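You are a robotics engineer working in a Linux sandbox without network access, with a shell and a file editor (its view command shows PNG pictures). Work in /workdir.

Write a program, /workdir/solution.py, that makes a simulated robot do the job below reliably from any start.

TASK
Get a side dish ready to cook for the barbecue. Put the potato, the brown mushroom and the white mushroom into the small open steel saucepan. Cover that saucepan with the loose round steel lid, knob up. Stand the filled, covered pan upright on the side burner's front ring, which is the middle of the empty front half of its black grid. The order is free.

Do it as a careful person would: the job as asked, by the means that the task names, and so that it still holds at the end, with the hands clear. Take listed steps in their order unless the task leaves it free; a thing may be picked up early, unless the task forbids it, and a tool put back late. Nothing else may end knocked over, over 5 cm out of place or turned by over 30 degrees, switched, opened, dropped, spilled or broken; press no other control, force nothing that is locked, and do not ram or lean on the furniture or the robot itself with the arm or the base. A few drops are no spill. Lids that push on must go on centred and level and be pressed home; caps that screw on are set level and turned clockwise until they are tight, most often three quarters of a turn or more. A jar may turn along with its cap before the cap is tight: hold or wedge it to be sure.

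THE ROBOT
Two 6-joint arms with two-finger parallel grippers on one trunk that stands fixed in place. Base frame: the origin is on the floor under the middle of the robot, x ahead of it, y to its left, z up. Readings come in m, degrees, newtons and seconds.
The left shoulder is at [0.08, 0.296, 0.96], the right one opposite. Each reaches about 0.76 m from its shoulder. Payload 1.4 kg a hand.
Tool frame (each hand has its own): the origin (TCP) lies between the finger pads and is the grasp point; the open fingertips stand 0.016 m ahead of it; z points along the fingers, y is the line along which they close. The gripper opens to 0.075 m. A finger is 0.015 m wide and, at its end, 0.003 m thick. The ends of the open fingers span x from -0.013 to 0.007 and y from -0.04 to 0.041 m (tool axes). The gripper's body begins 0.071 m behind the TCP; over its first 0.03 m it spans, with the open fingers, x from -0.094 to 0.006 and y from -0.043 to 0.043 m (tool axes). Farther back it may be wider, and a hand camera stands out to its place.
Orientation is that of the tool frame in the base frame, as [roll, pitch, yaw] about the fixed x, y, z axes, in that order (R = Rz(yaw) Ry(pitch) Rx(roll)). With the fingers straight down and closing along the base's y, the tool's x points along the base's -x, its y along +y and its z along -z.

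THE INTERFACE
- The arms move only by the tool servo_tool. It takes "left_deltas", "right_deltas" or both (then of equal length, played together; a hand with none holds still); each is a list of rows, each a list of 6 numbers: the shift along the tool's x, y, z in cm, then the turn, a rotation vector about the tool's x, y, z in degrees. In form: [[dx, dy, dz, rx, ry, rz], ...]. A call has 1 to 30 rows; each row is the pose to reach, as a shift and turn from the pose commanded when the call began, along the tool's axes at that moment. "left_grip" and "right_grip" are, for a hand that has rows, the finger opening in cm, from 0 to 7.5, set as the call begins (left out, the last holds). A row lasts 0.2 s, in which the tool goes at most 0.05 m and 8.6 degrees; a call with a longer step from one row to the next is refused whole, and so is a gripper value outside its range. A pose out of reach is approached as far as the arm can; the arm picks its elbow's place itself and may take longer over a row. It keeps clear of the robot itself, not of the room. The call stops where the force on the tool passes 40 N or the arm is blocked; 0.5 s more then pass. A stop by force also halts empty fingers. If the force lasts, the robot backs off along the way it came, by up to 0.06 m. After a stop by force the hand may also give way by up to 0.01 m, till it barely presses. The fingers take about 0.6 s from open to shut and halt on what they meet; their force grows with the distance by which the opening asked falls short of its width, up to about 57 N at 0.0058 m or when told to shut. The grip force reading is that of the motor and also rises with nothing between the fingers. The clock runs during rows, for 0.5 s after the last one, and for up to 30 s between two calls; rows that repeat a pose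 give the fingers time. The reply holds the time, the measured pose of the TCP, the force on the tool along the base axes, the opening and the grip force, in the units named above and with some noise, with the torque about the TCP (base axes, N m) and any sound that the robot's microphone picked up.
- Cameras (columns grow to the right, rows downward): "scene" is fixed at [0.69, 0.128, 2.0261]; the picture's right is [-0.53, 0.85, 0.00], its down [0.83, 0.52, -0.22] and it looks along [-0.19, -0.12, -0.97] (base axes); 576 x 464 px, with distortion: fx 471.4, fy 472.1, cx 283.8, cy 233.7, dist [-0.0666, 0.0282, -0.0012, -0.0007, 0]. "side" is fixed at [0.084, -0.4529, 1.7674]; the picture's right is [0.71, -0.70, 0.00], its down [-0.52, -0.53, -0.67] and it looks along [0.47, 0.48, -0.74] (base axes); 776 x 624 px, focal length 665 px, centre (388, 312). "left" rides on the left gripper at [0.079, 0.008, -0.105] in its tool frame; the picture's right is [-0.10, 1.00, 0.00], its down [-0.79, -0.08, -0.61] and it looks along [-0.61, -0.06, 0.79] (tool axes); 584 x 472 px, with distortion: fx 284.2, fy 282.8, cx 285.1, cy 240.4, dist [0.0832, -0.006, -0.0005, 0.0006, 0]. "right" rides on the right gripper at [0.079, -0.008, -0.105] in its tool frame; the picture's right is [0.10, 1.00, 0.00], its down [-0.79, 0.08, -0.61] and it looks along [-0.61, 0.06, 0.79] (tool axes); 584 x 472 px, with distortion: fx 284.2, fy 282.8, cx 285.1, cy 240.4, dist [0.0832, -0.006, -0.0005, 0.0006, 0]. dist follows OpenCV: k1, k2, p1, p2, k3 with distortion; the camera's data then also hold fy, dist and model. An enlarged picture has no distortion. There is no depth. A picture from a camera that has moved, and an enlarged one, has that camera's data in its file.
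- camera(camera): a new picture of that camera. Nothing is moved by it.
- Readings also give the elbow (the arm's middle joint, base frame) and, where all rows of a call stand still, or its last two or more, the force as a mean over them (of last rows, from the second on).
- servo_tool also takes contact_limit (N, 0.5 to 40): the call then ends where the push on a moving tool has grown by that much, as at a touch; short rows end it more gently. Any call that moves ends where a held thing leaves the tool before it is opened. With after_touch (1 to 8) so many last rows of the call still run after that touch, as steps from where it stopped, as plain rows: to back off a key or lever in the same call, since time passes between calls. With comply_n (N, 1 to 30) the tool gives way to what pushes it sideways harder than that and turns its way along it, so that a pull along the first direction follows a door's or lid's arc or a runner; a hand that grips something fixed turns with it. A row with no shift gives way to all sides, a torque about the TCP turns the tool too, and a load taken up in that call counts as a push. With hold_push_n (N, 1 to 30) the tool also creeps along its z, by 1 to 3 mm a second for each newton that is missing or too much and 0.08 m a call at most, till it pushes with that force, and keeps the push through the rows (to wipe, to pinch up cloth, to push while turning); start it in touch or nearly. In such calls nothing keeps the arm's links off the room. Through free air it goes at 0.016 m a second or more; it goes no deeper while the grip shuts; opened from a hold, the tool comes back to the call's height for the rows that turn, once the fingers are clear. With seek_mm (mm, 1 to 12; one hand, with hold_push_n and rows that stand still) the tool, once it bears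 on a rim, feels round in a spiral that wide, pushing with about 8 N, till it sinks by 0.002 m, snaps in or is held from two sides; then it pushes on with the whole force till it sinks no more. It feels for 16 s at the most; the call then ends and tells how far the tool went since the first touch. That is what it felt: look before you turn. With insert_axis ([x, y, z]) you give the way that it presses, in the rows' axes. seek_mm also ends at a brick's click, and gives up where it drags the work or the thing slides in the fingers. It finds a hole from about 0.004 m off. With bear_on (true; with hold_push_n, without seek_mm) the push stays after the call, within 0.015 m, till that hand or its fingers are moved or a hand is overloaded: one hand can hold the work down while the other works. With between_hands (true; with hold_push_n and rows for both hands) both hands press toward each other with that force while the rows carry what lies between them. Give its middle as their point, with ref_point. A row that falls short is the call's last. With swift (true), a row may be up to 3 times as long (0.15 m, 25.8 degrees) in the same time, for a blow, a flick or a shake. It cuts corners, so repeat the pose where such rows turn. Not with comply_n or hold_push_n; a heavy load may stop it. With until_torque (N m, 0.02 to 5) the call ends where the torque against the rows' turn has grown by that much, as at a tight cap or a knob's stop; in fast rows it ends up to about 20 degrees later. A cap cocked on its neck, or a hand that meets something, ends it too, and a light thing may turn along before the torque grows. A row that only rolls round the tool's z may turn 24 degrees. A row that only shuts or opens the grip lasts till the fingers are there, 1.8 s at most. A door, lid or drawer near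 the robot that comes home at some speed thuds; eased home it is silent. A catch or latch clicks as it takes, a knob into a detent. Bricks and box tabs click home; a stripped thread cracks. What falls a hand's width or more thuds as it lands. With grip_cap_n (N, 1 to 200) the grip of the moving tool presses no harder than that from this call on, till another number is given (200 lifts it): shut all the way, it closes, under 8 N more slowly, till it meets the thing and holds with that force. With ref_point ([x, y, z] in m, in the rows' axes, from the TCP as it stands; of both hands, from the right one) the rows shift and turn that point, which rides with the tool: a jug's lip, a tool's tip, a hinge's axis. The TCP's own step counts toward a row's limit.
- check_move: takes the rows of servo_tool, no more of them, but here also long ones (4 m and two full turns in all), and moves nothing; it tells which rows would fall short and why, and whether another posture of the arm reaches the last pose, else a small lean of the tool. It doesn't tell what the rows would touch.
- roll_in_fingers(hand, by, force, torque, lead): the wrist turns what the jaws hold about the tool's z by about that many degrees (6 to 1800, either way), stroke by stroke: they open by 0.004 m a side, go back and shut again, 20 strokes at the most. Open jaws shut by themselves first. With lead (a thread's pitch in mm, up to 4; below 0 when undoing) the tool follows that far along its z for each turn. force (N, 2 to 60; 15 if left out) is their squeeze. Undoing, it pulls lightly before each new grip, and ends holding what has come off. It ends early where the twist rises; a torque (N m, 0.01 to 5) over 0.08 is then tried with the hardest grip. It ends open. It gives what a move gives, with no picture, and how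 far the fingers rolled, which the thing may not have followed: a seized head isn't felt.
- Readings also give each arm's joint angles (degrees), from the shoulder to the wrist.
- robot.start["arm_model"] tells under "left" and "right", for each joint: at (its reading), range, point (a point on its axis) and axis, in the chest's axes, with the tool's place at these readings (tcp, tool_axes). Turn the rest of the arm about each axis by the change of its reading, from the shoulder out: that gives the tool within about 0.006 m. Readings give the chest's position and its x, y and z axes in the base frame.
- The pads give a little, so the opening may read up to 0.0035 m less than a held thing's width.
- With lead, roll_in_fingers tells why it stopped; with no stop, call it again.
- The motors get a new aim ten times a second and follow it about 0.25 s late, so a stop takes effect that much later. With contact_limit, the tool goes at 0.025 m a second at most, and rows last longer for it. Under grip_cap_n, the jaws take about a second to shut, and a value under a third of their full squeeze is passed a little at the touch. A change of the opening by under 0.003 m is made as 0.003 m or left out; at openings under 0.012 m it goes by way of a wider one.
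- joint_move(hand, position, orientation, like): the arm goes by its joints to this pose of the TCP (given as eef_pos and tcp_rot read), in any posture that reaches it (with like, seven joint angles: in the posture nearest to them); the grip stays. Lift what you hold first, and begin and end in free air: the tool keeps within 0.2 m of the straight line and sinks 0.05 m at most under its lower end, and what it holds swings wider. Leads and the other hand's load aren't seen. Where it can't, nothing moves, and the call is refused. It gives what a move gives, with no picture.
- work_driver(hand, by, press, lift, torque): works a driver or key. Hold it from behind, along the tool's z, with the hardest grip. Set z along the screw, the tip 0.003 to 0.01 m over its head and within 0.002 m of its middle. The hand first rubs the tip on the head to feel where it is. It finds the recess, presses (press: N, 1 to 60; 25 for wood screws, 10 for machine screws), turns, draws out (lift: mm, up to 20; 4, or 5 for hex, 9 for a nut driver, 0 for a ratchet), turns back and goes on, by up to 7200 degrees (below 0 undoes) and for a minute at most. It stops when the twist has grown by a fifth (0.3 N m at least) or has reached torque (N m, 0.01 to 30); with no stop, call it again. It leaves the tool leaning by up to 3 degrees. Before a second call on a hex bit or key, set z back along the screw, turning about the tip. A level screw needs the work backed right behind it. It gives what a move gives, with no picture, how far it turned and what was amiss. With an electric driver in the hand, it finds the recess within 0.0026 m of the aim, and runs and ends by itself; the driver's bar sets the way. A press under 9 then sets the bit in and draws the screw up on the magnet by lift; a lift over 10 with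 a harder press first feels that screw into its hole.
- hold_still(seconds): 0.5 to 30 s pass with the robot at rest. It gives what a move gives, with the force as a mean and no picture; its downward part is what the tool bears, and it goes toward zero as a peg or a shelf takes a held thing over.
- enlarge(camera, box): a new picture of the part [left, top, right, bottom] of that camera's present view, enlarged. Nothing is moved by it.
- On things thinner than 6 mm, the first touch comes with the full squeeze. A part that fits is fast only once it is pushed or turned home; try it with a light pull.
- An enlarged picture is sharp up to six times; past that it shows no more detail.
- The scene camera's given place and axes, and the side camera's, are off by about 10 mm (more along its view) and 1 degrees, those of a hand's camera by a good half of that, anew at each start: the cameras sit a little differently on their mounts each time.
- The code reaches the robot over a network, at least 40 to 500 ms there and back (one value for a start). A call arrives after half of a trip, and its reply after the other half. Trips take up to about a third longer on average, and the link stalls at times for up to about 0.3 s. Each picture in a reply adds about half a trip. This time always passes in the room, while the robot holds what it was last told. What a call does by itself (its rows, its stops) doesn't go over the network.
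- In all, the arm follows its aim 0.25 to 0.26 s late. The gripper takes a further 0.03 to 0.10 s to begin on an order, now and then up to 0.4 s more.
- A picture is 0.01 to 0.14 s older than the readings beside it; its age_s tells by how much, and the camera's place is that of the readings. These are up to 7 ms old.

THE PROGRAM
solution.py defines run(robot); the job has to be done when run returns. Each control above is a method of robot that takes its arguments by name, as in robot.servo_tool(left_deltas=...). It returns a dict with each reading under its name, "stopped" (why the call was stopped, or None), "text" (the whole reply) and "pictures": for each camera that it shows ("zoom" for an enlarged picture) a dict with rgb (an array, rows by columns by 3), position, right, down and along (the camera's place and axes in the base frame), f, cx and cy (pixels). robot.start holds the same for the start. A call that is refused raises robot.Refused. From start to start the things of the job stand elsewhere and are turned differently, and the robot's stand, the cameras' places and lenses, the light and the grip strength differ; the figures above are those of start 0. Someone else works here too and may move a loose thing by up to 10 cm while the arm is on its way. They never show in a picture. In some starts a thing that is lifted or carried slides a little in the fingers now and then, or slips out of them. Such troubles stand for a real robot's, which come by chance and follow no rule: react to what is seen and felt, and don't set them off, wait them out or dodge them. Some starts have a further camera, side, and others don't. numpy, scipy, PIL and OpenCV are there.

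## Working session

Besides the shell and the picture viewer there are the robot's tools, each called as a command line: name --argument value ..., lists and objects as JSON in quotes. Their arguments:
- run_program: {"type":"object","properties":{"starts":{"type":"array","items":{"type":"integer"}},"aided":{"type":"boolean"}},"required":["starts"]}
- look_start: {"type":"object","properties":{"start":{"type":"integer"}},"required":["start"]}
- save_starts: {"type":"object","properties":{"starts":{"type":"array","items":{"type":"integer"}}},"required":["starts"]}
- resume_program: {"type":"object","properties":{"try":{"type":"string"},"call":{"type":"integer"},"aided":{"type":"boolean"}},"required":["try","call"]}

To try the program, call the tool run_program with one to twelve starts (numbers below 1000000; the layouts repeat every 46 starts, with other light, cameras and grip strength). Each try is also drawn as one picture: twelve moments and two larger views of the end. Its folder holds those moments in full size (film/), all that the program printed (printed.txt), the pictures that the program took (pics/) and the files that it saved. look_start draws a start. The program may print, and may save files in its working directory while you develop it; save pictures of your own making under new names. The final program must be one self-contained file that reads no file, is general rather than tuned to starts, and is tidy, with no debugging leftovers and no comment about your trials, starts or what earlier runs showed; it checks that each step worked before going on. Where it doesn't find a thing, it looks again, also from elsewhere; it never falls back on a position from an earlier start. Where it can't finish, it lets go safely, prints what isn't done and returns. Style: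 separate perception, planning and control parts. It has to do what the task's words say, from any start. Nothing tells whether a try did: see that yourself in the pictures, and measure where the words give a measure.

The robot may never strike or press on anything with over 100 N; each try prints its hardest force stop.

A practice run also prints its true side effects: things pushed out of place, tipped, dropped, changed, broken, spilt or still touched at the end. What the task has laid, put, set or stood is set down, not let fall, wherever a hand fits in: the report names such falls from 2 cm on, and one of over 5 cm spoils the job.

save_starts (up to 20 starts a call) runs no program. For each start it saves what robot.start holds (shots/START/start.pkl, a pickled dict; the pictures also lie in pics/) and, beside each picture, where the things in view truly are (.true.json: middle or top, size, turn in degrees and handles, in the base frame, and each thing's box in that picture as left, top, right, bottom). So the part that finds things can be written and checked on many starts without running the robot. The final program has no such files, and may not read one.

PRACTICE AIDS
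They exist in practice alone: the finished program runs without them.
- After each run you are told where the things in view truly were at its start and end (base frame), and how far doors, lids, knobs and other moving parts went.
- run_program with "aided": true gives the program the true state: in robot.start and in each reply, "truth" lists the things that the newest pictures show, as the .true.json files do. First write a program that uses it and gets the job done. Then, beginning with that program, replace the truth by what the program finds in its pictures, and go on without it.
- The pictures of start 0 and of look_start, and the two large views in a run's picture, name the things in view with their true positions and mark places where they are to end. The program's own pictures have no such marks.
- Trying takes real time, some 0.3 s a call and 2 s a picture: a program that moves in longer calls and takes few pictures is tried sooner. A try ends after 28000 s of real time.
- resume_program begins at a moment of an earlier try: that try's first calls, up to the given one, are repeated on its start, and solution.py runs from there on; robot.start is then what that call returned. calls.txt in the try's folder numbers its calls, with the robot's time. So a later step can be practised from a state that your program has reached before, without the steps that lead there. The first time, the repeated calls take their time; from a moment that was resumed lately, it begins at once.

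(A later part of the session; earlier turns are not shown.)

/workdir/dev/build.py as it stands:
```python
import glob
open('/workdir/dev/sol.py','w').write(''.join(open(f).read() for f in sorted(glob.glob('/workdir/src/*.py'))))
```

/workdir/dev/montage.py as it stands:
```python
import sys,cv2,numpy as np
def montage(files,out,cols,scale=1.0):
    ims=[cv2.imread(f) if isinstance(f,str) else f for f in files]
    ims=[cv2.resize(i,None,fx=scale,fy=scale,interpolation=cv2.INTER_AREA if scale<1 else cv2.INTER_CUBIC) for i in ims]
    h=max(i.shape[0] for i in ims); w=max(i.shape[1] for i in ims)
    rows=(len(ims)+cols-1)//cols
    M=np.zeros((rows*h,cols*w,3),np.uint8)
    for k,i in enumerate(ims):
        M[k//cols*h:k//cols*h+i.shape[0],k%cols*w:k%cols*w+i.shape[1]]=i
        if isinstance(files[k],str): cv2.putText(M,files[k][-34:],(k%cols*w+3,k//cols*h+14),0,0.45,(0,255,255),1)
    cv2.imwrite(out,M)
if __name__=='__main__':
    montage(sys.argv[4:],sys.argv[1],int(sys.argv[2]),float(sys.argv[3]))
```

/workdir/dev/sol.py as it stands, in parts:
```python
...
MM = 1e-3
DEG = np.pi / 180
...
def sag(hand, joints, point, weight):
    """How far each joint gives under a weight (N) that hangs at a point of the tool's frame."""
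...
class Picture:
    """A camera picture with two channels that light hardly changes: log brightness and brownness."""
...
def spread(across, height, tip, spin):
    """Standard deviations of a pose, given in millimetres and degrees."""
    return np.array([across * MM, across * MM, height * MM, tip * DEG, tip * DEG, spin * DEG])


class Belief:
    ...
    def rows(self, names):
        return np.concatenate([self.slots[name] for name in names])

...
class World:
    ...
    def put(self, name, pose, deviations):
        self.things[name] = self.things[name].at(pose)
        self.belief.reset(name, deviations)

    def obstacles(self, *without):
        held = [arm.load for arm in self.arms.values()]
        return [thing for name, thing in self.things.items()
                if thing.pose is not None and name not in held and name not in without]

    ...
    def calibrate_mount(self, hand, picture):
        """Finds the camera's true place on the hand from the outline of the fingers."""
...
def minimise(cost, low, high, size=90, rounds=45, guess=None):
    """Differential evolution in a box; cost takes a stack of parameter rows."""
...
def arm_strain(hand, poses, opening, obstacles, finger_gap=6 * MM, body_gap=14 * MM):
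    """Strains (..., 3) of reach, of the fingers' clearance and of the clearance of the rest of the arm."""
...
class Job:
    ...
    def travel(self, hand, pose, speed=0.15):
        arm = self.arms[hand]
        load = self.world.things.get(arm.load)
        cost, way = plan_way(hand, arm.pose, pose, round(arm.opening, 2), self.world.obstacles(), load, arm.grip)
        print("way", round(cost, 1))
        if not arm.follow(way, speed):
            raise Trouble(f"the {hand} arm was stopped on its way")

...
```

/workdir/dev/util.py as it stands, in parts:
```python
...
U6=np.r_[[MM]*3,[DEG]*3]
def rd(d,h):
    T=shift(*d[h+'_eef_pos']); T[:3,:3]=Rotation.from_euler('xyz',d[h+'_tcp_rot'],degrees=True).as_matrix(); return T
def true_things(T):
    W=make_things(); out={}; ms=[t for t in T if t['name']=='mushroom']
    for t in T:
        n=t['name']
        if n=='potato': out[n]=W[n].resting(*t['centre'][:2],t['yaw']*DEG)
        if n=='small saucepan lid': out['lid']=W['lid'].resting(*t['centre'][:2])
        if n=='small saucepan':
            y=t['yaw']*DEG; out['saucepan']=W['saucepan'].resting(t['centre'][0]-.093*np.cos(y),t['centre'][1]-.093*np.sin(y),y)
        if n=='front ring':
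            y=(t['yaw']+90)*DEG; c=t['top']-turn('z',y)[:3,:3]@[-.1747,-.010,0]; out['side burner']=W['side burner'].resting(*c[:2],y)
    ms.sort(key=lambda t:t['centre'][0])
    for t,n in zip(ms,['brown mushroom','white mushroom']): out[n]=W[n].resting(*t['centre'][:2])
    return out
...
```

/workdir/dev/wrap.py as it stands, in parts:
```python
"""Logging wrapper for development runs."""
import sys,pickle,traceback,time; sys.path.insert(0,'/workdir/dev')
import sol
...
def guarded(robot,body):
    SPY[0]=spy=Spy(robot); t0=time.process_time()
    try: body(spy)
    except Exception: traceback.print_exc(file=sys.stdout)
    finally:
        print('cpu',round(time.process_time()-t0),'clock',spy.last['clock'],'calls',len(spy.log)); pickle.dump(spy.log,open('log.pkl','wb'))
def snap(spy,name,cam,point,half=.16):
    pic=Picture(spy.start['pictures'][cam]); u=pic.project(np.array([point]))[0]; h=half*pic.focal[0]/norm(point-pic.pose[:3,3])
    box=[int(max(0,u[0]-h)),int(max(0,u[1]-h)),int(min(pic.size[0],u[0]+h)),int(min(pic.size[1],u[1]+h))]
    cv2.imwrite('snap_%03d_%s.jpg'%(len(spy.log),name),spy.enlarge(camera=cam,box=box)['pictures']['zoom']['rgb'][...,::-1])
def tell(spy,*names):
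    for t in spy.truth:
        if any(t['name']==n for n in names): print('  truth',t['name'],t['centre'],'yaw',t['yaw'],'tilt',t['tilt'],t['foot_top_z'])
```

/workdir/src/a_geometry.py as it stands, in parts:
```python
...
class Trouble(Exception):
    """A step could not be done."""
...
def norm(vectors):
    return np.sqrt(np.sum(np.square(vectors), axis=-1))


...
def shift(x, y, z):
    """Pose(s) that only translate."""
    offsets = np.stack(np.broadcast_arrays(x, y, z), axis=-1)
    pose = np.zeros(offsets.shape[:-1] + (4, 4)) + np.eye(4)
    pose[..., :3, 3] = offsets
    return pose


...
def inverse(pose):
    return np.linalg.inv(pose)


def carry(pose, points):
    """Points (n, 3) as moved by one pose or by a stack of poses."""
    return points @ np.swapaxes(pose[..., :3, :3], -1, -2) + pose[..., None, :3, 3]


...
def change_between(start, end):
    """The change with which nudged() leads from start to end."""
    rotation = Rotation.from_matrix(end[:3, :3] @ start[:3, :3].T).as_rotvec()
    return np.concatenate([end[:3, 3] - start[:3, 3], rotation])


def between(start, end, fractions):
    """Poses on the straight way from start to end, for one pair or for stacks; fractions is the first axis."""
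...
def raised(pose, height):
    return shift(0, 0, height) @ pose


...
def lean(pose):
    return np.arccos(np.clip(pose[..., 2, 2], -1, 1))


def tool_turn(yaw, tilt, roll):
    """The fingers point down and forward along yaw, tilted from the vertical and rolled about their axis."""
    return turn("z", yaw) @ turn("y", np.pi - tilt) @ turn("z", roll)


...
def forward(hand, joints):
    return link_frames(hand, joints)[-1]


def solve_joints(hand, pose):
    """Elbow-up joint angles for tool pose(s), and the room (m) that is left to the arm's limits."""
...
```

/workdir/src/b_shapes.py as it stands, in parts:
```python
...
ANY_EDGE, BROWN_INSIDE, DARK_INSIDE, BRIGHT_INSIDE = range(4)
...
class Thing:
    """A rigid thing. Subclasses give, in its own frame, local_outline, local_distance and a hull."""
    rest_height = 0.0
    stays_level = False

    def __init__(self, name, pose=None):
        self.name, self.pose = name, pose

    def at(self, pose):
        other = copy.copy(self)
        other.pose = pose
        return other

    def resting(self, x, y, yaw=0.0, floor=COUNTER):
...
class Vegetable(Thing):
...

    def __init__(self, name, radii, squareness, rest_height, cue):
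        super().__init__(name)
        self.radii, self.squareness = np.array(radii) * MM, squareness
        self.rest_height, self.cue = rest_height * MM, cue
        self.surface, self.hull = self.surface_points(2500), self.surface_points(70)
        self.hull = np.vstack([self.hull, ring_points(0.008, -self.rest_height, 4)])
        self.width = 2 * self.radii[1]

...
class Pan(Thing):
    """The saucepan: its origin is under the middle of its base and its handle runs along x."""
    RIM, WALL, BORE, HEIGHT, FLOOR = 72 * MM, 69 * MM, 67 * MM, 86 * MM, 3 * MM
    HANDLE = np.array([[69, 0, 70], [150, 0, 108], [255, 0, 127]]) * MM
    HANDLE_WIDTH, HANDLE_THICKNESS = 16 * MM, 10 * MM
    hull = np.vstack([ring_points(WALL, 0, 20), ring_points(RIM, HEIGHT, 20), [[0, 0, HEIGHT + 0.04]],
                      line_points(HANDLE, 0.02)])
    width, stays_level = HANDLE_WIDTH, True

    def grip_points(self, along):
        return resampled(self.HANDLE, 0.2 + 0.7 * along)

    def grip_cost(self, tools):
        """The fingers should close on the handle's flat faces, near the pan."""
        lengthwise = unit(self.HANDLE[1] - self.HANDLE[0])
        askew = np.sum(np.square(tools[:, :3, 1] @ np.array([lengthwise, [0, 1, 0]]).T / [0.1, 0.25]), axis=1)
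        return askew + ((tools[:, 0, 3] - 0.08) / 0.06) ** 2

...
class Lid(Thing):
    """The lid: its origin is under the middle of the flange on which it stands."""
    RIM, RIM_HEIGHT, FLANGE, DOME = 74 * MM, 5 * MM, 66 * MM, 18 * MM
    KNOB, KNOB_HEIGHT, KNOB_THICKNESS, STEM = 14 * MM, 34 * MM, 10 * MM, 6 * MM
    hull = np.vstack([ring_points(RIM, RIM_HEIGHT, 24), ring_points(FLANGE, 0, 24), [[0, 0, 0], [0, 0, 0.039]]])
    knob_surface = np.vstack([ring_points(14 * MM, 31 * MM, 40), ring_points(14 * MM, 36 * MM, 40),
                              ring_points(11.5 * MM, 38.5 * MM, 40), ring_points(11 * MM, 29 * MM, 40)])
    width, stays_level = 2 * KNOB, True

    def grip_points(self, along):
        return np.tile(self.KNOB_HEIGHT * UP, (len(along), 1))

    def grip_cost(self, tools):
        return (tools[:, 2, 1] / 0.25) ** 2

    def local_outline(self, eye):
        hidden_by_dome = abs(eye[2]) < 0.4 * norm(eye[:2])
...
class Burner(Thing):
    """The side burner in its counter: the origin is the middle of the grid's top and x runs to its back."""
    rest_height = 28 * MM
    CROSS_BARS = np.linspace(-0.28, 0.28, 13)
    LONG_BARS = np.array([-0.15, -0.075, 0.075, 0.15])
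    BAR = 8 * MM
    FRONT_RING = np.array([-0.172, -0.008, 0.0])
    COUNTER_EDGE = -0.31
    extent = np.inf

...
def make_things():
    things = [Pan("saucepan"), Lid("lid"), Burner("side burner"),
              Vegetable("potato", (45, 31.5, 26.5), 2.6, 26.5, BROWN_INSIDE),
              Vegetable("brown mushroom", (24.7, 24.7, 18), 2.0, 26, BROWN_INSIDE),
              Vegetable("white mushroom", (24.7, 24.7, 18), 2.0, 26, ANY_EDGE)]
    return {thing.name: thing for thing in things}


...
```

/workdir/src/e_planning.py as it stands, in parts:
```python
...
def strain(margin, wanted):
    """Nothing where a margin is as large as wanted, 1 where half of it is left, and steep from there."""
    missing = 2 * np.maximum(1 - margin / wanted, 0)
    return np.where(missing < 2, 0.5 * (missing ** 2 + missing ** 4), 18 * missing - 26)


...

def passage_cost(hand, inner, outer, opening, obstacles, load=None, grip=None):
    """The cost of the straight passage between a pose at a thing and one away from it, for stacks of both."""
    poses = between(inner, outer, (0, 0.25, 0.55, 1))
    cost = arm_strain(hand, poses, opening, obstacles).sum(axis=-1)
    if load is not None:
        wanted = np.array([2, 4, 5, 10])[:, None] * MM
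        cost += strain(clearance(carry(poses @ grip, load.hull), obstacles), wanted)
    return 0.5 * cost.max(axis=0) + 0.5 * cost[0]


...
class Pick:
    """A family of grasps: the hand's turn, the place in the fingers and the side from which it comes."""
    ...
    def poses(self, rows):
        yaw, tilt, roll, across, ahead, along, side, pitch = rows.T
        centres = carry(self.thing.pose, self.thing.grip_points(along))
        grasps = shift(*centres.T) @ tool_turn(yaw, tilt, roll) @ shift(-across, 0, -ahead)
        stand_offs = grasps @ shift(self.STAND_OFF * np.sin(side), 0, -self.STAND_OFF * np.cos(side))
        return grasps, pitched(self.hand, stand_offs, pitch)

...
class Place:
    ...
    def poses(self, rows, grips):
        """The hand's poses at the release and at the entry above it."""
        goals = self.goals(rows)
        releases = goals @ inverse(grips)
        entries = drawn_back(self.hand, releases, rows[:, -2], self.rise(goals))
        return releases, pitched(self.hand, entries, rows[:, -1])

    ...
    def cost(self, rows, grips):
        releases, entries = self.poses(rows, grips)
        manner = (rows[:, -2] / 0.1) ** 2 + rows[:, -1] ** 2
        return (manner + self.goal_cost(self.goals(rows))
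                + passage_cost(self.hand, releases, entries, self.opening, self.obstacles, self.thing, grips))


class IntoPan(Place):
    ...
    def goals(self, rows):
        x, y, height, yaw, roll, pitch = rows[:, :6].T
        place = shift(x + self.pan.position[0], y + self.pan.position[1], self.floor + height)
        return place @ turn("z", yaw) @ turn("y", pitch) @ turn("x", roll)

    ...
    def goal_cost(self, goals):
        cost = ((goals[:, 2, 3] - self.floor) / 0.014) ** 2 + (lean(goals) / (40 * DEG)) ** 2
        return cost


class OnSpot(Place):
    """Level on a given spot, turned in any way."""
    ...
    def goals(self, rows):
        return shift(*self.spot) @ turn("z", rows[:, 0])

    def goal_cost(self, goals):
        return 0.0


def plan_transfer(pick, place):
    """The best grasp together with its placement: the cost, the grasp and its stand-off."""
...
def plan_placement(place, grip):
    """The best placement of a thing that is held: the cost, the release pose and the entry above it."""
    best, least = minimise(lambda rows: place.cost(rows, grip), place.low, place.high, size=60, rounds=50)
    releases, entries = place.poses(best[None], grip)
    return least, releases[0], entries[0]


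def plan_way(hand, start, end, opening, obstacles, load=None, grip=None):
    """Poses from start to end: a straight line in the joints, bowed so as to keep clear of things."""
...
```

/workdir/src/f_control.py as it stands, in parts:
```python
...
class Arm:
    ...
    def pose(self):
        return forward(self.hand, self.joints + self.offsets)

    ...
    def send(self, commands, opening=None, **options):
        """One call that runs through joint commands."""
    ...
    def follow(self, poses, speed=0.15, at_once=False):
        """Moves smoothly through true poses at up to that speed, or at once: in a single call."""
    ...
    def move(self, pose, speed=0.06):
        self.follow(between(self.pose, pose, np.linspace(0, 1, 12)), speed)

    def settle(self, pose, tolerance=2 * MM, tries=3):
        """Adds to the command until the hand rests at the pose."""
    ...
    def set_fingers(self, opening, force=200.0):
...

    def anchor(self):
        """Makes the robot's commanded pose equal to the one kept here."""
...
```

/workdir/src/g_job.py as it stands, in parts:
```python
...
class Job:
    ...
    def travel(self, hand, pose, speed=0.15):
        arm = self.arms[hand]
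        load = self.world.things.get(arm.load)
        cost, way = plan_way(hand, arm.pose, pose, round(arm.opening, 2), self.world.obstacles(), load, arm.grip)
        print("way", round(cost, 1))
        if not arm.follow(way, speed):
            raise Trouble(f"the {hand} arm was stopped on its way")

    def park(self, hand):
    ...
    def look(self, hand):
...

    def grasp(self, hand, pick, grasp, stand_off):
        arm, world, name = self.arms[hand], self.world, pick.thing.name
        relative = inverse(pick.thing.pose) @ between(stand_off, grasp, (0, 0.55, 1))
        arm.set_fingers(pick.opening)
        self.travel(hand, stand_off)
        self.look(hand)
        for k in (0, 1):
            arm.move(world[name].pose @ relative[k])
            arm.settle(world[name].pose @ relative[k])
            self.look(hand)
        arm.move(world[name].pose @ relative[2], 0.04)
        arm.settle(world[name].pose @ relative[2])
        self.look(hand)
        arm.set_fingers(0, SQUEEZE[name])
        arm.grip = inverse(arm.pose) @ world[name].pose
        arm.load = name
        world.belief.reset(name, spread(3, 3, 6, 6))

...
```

```bash
cd /workdir; python3 - <<'EOF'
p='/workdir/src/b_shapes.py'; s=open(p).read()
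s=s.replace("""    rest_height = 0.0
    stays_level = False
""","""    rest_height = 0.0
    stays_level = False
    weight_point = np.zeros(3)
""")
s=s.replace("""    def __init__(self, name, radii, squareness, rest_height, cue):
        super().__init__(name)
""","""    def __init__(self, name, radii, squareness, rest_height, cue, weight, squeeze):
        super().__init__(name)
        self.weight, self.squeeze = weight, squeeze
""")
s=s.replace("""    width, stays_level = HANDLE_WIDTH, True
""","""    width, stays_level, squeeze = HANDLE_WIDTH, True, 200.0
    weight, weight_point = 8.0, np.array([10, 0, 50]) * MM
""")
s=s.replace("""    width, stays_level = 2 * KNOB, True
""","""    width, stays_level, squeeze, weight = 2 * KNOB, True, 200.0, 1.8
""")
s=s.replace("2.6, 26.5, BROWN_INSIDE)","2.6, 26.5, BROWN_INSIDE, 1.6, 25.0)").replace("2.0, 26, BROWN_INSIDE)","2.0, 26, BROWN_INSIDE, 0.3, 6.0)").replace("2.0, 26, ANY_EDGE)","2.0, 26, ANY_EDGE, 0.3, 6.0)")
s=s.replace("return askew + ((tools[:, 0, 3] - 0.08) / 0.06) ** 2","return askew + ((tools[:, 0, 3] - 0.085) / 0.03) ** 2")
open(p,'w').write(s)
p='/workdir/src/e_planning.py'; s=open(p).read()
s=s.replace("""        manner = (rows[:, -2] / 0.1) ** 2 + rows[:, -1] ** 2
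        return (manner + self.goal_cost(self.goals(rows))
""","""        manner = (rows[:, -2] / 0.1) ** 2 + rows[:, -1] ** 2
        return (manner + self.goal_cost(self.goals(rows)) + sag_strain(self.hand, entries, self.thing, grips)
""")
s=s.replace("""def passage_cost(""","""def sag_strain(hand, poses, load, grips):
    \"\"\"The robot takes an arm for blocked if it rests too far below its command.\"\"\"
    joints = solve_joints(hand, poses)[0]
    commands = joints - sag(hand, joints, carry(grips, load.weight_point[None])[..., 0, :], load.weight)
    return strain(0.078 - norm(forward(hand, commands)[..., :3, 3] - poses[..., :3, 3]), 0.035)


def passage_cost(""")
open(p,'w').write(s)
EOF
python3 dev/build.py
cat >> dev/wrap.py <<'EOF'
def weigh(arm,tag,amp=3):
    """mean joint lead at rest after moving all joints one way and then the other"""
    c=arm.command.copy(); d=np.array([1,1,1,2,2,2])*amp*DEG*.5; out=[]
    for sgn in (1,-1):
        arm.send(np.linspace(arm.command,c+sgn*d*[1,-1,-1,-1,1,1]*.7,5)[1:]); arm.send(np.vstack([np.linspace(arm.command,c,7)[1:],c,c])); out.append(arm.joints-arm.command)
    m=np.mean(out,0); u=sag(arm.hand,arm.joints,arm.weight_point,1.)
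    print('weigh',tag,'q',(arm.joints/DEG).round(),'mean',m/DEG,'fric',np.abs(out[0]-out[1])/2/DEG,'unit',u/DEG)
EOF
cat > solution.py <<'EOF'
import sys; sys.path.insert(0,'/workdir/dev')
from wrap import *
def body(r):
    L0=pickle.load(open('/workdir/runs/008_start0/log.pkl','rb'))
    r.start=r.hold_still(seconds=.5); job=Job(r); W=job.world
    h='left'; arm=job.arms[h]; arm.command=np.array([12,-25,85,70,0,0])*DEG; arm.anchor()
    keep=arm.reading; arm.reading=rd(L0[0][2],h); print('mount',W.calibrate_mount(h,Picture(L0[0][2]['pictures'][h]))); arm.reading=keep
    for n,t in true_things(L0[0][2]['truth']).items():
        if n not in('potato','lid'): W.put(n,t.pose,spread(2,.5,.2,1))
    weigh(arm,'empty')
    name='saucepan'; obs=W.obstacles(name); ring=carry(W['side burner'].pose,Burner.FRONT_RING[None])[0]
    pick=Pick(h,W[name],obs); k,G,A=plan_transfer(pick,OnSpot(h,W[name],obs,ring)); print('==',name,round(k,1),(inverse(W[name].pose)@G)[:3].round(3))
    job.grasp(h,pick,G,A); print('width',arm.opening)
    pan=W[name]; arm.weight=pan.weight; arm.weight_point=carry(arm.grip,pan.weight_point[None])[0]
    k,release,entry=plan_placement(OnSpot(h,pan,obs,ring),arm.grip); entry=raised(entry,.025)
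    top=raised(arm.pose,.065); k2,way=plan_way(h,top,entry,.02,obs,pan,arm.grip); print('place',k,'way',k2)
    r.camera(camera='side'); print('call',len(r.log)-1)
    arm.follow(np.concatenate([between(arm.pose,top,np.linspace(0,1,6)),way]),at_once=True)
    print('err',change_between(entry,arm.pose)/U6,'lead',(arm.joints-arm.command)/DEG,arm.opening)
    def tr():
        r.camera(camera='side'); tell(r,'small saucepan','small saucepan lid'); P=W[name].pose; print('  believed',carry(P,np.array([[.093,0,.066],[0,0,.1055]])).round(4).tolist(),'lean',round(lean(P)/DEG,1))
    tr(); weigh(arm,'pan',2); arm.settle(entry); tr(); job.look(h); tr()
    arm.move(raised(release,.012)); arm.settle(raised(release,.012)); tr()
    arm.weight=0; arm.bias=np.zeros(6); arm.move(raised(release,-.004),.04); tr()
    arm.set_fingers(.045); arm.load=None; arm.move(arm.pose@shift(0,0,-.05)); tr()
def run(robot): guarded(robot,body)
EOF
python3 - <<'EOF'
p='/workdir/src/g_job.py'; s=open(p).read()
s=s.replace("""        if not arm.follow(way, speed):
            raise Trouble(f"the {hand} arm was stopped on its way")
""","""        arm.follow(way, speed)
""").replace("SQUEEZE[name]","pick.thing.squeeze")
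open(p,'w').write(s)
EOF
python3 dev/build.py
```

```text
(no output)
```

resume_program --try "008_start0" --call 80 --aided true

```text
start 0: the program ran to its end; ended at 228 s after 45 calls; force stops 0; side effects: none; picture: runs/010_start0/film.png
truly, at the start (base frame, m): mushroom middle [0.488, 0.047, 0.942], turned -45.0 degrees; small saucepan middle [0.441, -0.084, 0.986], turned -167.0 degrees; mushroom middle [0.566, 0.065, 0.942], turned -45.0 degrees; potato middle [0.557, -0.204, 0.946], turned -45.0 degrees; small saucepan lid middle [0.663, -0.38, 0.939], turned -9.0 degrees; front ring top [0.528, 0.297, 0.948], turned -77.0 degrees; side burner igniter button middle [0.355, 0.283, 0.828], slid to -0.0 (shut 0.0, open 0.005); rear ring knob middle [0.355, 0.219, 0.766], turned to 0.0 degrees (shut 0.0, open 180.0); front ring knob middle [0.327, 0.34, 0.761], turned to 0.0 degrees (shut 0.0, open 180.0); side burner drip tray middle [0.533, 0.309, 0.65], slid to 0.0 (shut 0.0, open 0.36); pan support middle [0.696, 0.346, 0.911], turned -77.0 degrees
truly, at the end (base frame, m): mushroom middle [0.488, 0.047, 0.942], turned -45.0 degrees; small saucepan middle [0.447, 0.297, 1.014], turned -178.0 degrees; mushroom middle [0.566, 0.065, 0.942], turned -45.0 degrees; potato middle [0.556, 0.304, 0.978], turned 33.0 degrees; small saucepan lid middle [0.541, 0.301, 1.054], turned -46.0 degrees; front ring top [0.528, 0.297, 0.948], turned -77.0 degrees; side burner igniter button middle [0.355, 0.283, 0.828], slid to -0.0 (shut 0.0, open 0.005); front ring knob middle [0.327, 0.34, 0.761], turned to 0.0 degrees (shut 0.0, open 180.0); pan support middle [0.696, 0.346, 0.911], turned -77.0 degrees; rear ring knob middle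 [0.355, 0.219, 0.766], turned to 0.0 degrees (shut 0.0, open 180.0); medium saucepan middle [0.761, 0.439, 1.016], turned 123.0 degrees; medium saucepan lid middle [0.811, 0.362, 1.058], turned 123.0 degrees; side burner drip tray middle [0.533, 0.309, 0.65], slid to 0.0 (shut 0.0, open 0.36)
truly, parts that move: side burner igniter button slides from 0 (shut) to 5 (open) mm: -0 at the start, -0 to -0 on the way, -0 at the end; rear ring knob turns from 0 (shut) to 180 (open) degrees: 0 at the start, 0 to 0 on the way, 0 at the end; front ring knob turns from 0 (shut) to 180 (open) degrees: 0 at the start, 0 to 0 on the way, 0 at the end; side burner drip tray slides from 0 (shut) to 360 (open) mm: 0 at the start, 0 to 0 on the way, 0 at the end
mount 0.847011399813071
weigh empty q [ 12. -25.  85.  70.  -0.  -0.] mean [ 0.12 -0.07  0.16 -0.19  0.05  0.07] fric [0.02 0.21 0.18 0.42 0.44 0.18] unit [0.   0.16 0.24 0.88 0.   0.  ]
== saucepan 0.1 [[ 0.74  0.42 -0.52  0.09]
 [ 0.57 -0.01  0.82  0.  ]
 [ 0.34 -0.91 -0.25  0.08]]
way 0.6
look 9 s44/82 d b [ 5 -3  1] 
look 13 s43/79 d b [0 0 0] 
look 16 s38/68 d s [0 1 0] 
look 21 s41/61 d s [2 1 0] 
width 0.0287
place 0.0 way 0.7277657234766959
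call 23
err [  0.71  -0.06 -10.05   0.71   2.96   0.44] lead [-0.07  2.67  1.51  4.87  9.91 -0.97] 0.0153
  truth small saucepan [0.451, 0.295, 1.074] yaw -178.0 tilt 5 [0.994, 1.155]
  truth small saucepan lid [0.547, 0.302, 1.107] yaw -46.0 tilt 5 [1.081, 1.134]
  believed [[0.4368, 0.3007, 1.0671], [0.5317, 0.3, 1.1017]] lean 3.0
weigh pan q [ 25.  14.  98.  47. -74. -43.] mean [ 0.03  2.66  2.46  3.86  9.39 -1.72] fric [0.14 0.22 0.09 0.87 0.58 0.64] unit [ 0.    0.28  0.24  0.45  1.05 -0.17]
  truth small saucepan [0.454, 0.297, 1.085] yaw -178.0 tilt 3 [1.012, 1.157]
  truth small saucepan lid [0.548, 0.303, 1.123] yaw -46.0 tilt 3 [1.097, 1.149]
  believed [[0.4394, 0.3012, 1.0776], [0.5322, 0.3007, 1.1176]] lean 0.3
look 34 s38/60 G64/47 b44/32 w61/48 d b [ 0  5 -1] held [-1  1  0 -1  3  3]
  truth small saucepan [0.454, 0.297, 1.085] yaw -178.0 tilt 3 [1.012, 1.157]
  truth small saucepan lid [0.548, 0.303, 1.123] yaw -46.0 tilt 3 [1.097, 1.149]
  believed [[0.4395, 0.3086, 1.0752], [0.5307, 0.3008, 1.1181]] lean 2.2
  truth small saucepan [0.448, 0.295, 1.033] yaw -178.0 tilt 4 [0.958, 1.109]
  truth small saucepan lid [0.543, 0.3, 1.069] yaw -47.0 tilt 4 [1.044, 1.095]
  believed [[0.434, 0.3067, 1.0234], [0.526, 0.2985, 1.0644]] lean 1.1
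  truth small saucepan [0.448, 0.297, 1.015] yaw -178.0 tilt 1 [0.947, 1.083]
  truth small saucepan lid [0.542, 0.301, 1.054] yaw -46.0 tilt 1 [1.033, 1.075]
  believed [[0.4349, 0.309, 1.0037], [0.5274, 0.3005, 1.0434]] lean 2.7
  truth small saucepan [0.447, 0.297, 1.014] yaw -178.0 tilt 0 [0.948, 1.08]
  truth small saucepan lid [0.541, 0.301, 1.054] yaw -46.0 tilt 0 [1.034, 1.073]
  believed [[0.4447, -0.0869, 0.9915], [0.5362, -0.0601, 1.0249]] lean 3.7
cpu 12 clock 227.8 calls 46
```

View /workdir/runs/010_start0/film.png

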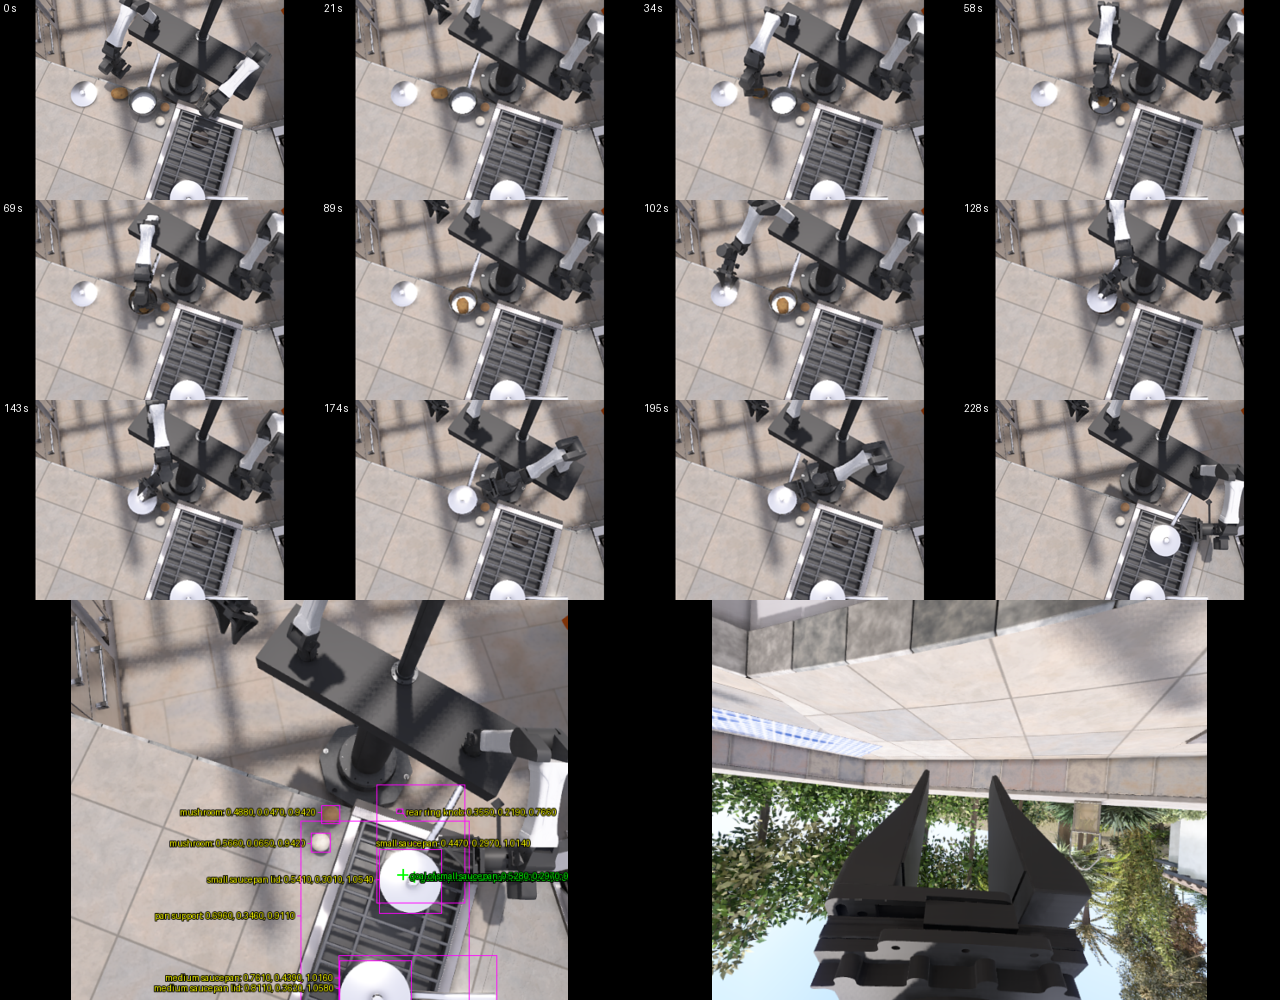

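```bash
cd /workdir; python3 - <<'EOF'
import pickle
L=pickle.load(open('/workdir/runs/010_start0/log.pkl','rb'))
for i in range(19,26):
    n,k,o=L[i]; print(i,n,{a:b for a,b in k.items() if 'deltas' not in a},o.get('clock'),o.get('left_gripper_width'),o.get('left_grip_force'),o.get('left_eef_pos'),o.get('left_tcp_rot'))
EOF
cd runs/010_start0; python3 ../../dev/montage.py /tmp/m.jpg 3 1 look_009.jpg look_016.jpg look_021.jpg look_034.jpg; ls pics
```

```text
19 servo_tool {} 187.5 0.036 0.5 [0.4374, -0.0946, 1.0185] [-102.5, -20.1, -130.2]
20 servo_tool {} 188.7 0.036 1.0 [0.4378, -0.0941, 1.0185] [-102.6, -20.1, -130.2]
21 camera {'camera': 'left'} None None None None None
22 servo_tool {'grip_cap_n': 200.0, 'left_grip': 0.0} 195.3 0.0287 57.3 [0.437, -0.0947, 1.0196] [-101.8, -18.4, -130.8]
23 camera {'camera': 'side'} None None None None None
24 servo_tool {} 203.1 0.0153 57.4 [0.4382, 0.2886, 1.0913] [-106.5, -18.4, -143.2]
25 camera {'camera': 'side'} None None None None None
102_zoom.json
102_zoom.png
113_left.json
113_left.png
117_left.json
117_left.png
120_left.json
120_left.png
126_left.json
126_left.png
129_side.json
129_side.png
131_side.json
131_side.png
140_side.json
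140_side.png
141_left.json
141_left.png
142_side.json
142_side.png
148_side.json
148_side.png
150_side.json
150_side.png
153_side.json
153_side.png
```

View /tmp/m.jpg

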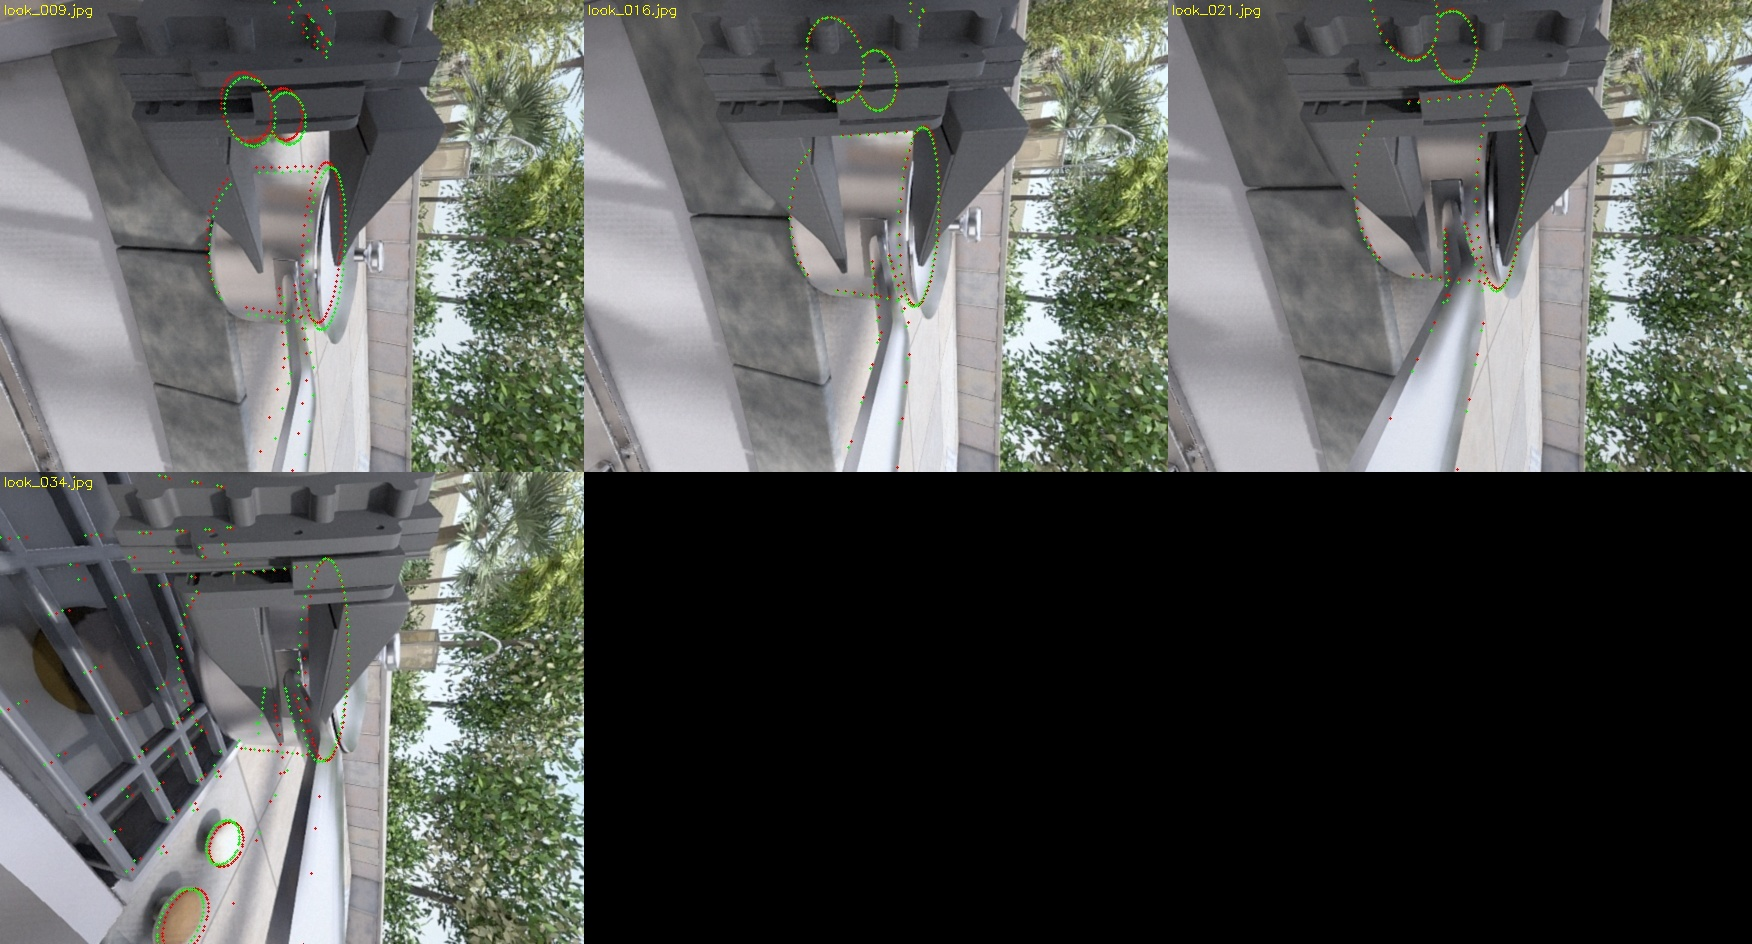

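```bash
cd /workdir; cat > /tmp/h.py <<'EOF'
import sys; sys.path.insert(0,'/workdir/dev')
from util import *
ims=[]
for f,box in (('113_left',(200,0,380,260)),('120_left',(180,0,420,300)),('126_left',(160,0,440,340))):
    im=cv2.imread(f'runs/010_start0/pics/{f}.png')[box[1]:box[3],box[0]:box[2]]
    im=cv2.rotate(im,cv2.ROTATE_90_CLOCKWISE); s=900/im.shape[1]; ims.append(cv2.resize(im,None,fx=s,fy=s,interpolation=cv2.INTER_CUBIC))
H=max(i.shape[0] for i in ims); ims=[cv2.copyMakeBorder(i,0,H-i.shape[0],0,0,0) for i in ims]
cv2.imwrite('/tmp/m.jpg',np.hstack(ims[:2]))
EOF
python3 /tmp/h.py
```

```text
(no output)
```

View /tmp/m.jpg

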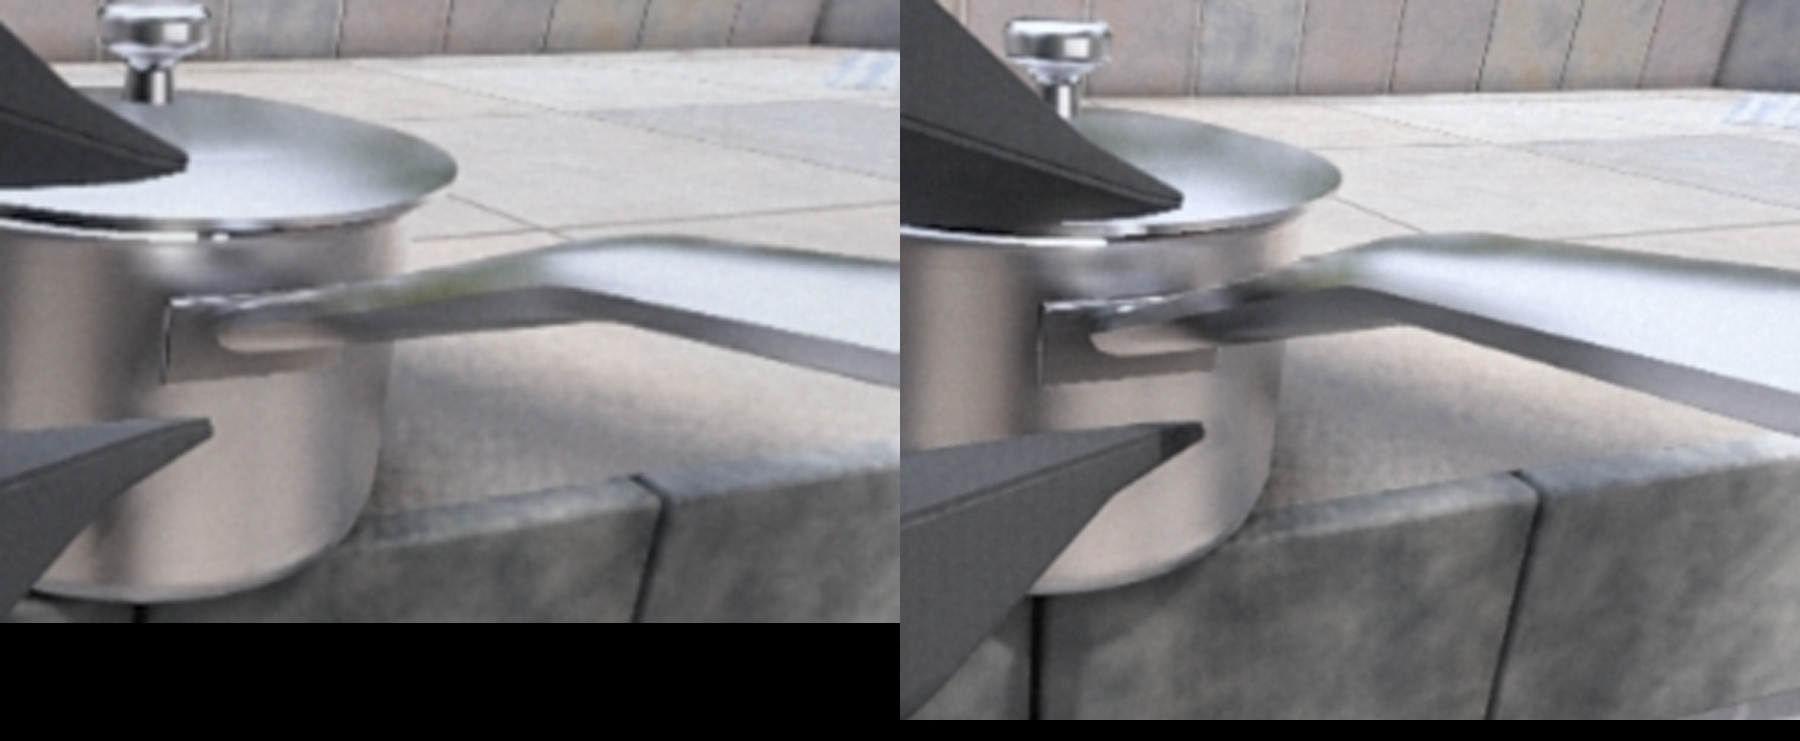

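```bash
cd /workdir; cat > solution.py <<'EOF'
import sys; sys.path.insert(0,'/workdir/dev')
from wrap import *
def body(r):
    L0=pickle.load(open('/workdir/runs/008_start0/log.pkl','rb'))
    r.start=r.hold_still(seconds=.5); job=Job(r); W=job.world
    h='right'; arm=job.arms[h]; arm.command=np.array([-12,-25,85,70,0,0])*DEG; arm.anchor(); arm.set_fingers(.075)
    keep=arm.reading; arm.reading=rd(L0[0][2],h); print('mount',W.calibrate_mount(h,Picture(L0[0][2]['pictures'][h]))); arm.reading=keep
    for n,t in true_things(L0[0][2]['truth']).items():
        if n not in('potato','lid'): W.put(n,t.pose,spread(2,.5,.2,1))
    pan=W['saucepan']; mount=W.mounts[h][0]
    cv2.imwrite('top.png',r.enlarge(camera='scene',box=[200,110,350,300])['pictures']['zoom']['rgb'][...,::-1])
    obs=W.obstacles(); eye=carry(pan.pose,np.array([[.12,.24,.10]]))[0]; aim=carry(pan.pose,np.array([[.10,0,.08]]))[0]
    def poses(P): return shift(*eye)@tool_turn(P[:,0],P[:,1],P[:,2])@shift(*-mount[:3,3])
    def cost(P):
        T=poses(P); c=carry(inverse(T@mount),aim[None])[:,0]; u=c[:,:2]/np.maximum(c[:,2:],1e-3)
        return arm_strain(h,T,.075,obs,.015,.02).sum(-1)+(u[:,0]/.3)**2+((u[:,1]+.35)/.15)**2
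    P,k=minimise(cost,np.array([-2,0,-2.1]),np.array([2.5,1.9,2.1])); print(k,P/DEG)
    T=poses(P[None])[0]; job.travel(h,T); arm.settle(T); job.look(h)
    pickle.dump((arm.pose@mount,pan.pose,W['saucepan'].pose),open('cam.pkl','wb'))
    r.enlarge(camera=h,box=[0,0,584,300])
    r.enlarge(camera=h,box=[0,0,300,300]); r.enlarge(camera=h,box=[280,0,584,300])
def run(robot): guarded(robot,body)
EOF
```

```text
(no output)
```

resume_program --try "008_start0" --call 80 --aided true

```text
start 0: the program ran to its end; ended at 165 s after 10 calls; force stops 0; side effects: none; picture: runs/011_start0/film.png
truly, at the start (base frame, m): mushroom middle [0.488, 0.047, 0.942], turned -45.0 degrees; small saucepan middle [0.441, -0.084, 0.986], turned -167.0 degrees; mushroom middle [0.566, 0.065, 0.942], turned -45.0 degrees; potato middle [0.557, -0.204, 0.946], turned -45.0 degrees; small saucepan lid middle [0.663, -0.38, 0.939], turned -9.0 degrees; front ring top [0.528, 0.297, 0.948], turned -77.0 degrees; side burner igniter button middle [0.355, 0.283, 0.828], slid to -0.0 (shut 0.0, open 0.005); rear ring knob middle [0.355, 0.219, 0.766], turned to 0.0 degrees (shut 0.0, open 180.0); front ring knob middle [0.327, 0.34, 0.761], turned to 0.0 degrees (shut 0.0, open 180.0); side burner drip tray middle [0.533, 0.309, 0.65], slid to 0.0 (shut 0.0, open 0.36); pan support middle [0.696, 0.346, 0.911], turned -77.0 degrees
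truly, at the end (base frame, m): mushroom middle [0.488, 0.047, 0.942], turned -45.0 degrees; small saucepan middle [0.44, -0.084, 0.986], turned -167.0 degrees; mushroom middle [0.566, 0.065, 0.942], turned -45.0 degrees; small saucepan lid middle [0.528, -0.067, 1.026], turned -39.0 degrees; front ring top [0.528, 0.297, 0.948], turned -77.0 degrees; side burner igniter button middle [0.355, 0.283, 0.828], slid to -0.0 (shut 0.0, open 0.005); front ring knob middle [0.327, 0.34, 0.761], turned to 0.0 degrees (shut 0.0, open 180.0); rear ring knob middle [0.355, 0.219, 0.766], turned to 0.0 degrees (shut 0.0, open 180.0)
truly, parts that move: side burner igniter button slides from 0 (shut) to 5 (open) mm: -0 at the start, -0 to -0 on the way, -0 at the end; rear ring knob turns from 0 (shut) to 180 (open) degrees: 0 at the start, 0 to 0 on the way, 0 at the end; front ring knob turns from 0 (shut) to 180 (open) degrees: 0 at the start, 0 to 0 on the way, 0 at the end; side burner drip tray slides from 0 (shut) to 360 (open) mm: 0 at the start, 0 to 0 on the way, 0 at the end
mount 0.9539984430188212
0.2468000413783794 [ 86.34  69.14 -18.85]
way 0.6
look 7 s44/102 G20/146 d s [-1  1  6] 
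cpu 3 clock 163.5 calls 11
```

```bash
cd /workdir/runs/011_start0; ls pics; python3 ../../dev/montage.py /tmp/m.jpg 2 1 top.png look_007.jpg pics/*zoom.png; python3 -c "
import cv2,glob
for f in sorted(glob.glob('pics/*png')): print(f,cv2.imread(f).shape)"
```

```text
103_zoom.json
103_zoom.png
107_zoom.json
107_zoom.png
111_right.json
111_right.png
112_zoom.json
112_zoom.png
113_zoom.json
113_zoom.png
114_zoom.json
114_zoom.png
pics/103_zoom.png (461, 576, 3)
pics/107_zoom.png (461, 576, 3)
pics/111_right.png (472, 584, 3)
pics/112_zoom.png (475, 584, 3)
pics/113_zoom.png (475, 584, 3)
pics/114_zoom.png (475, 584, 3)
```

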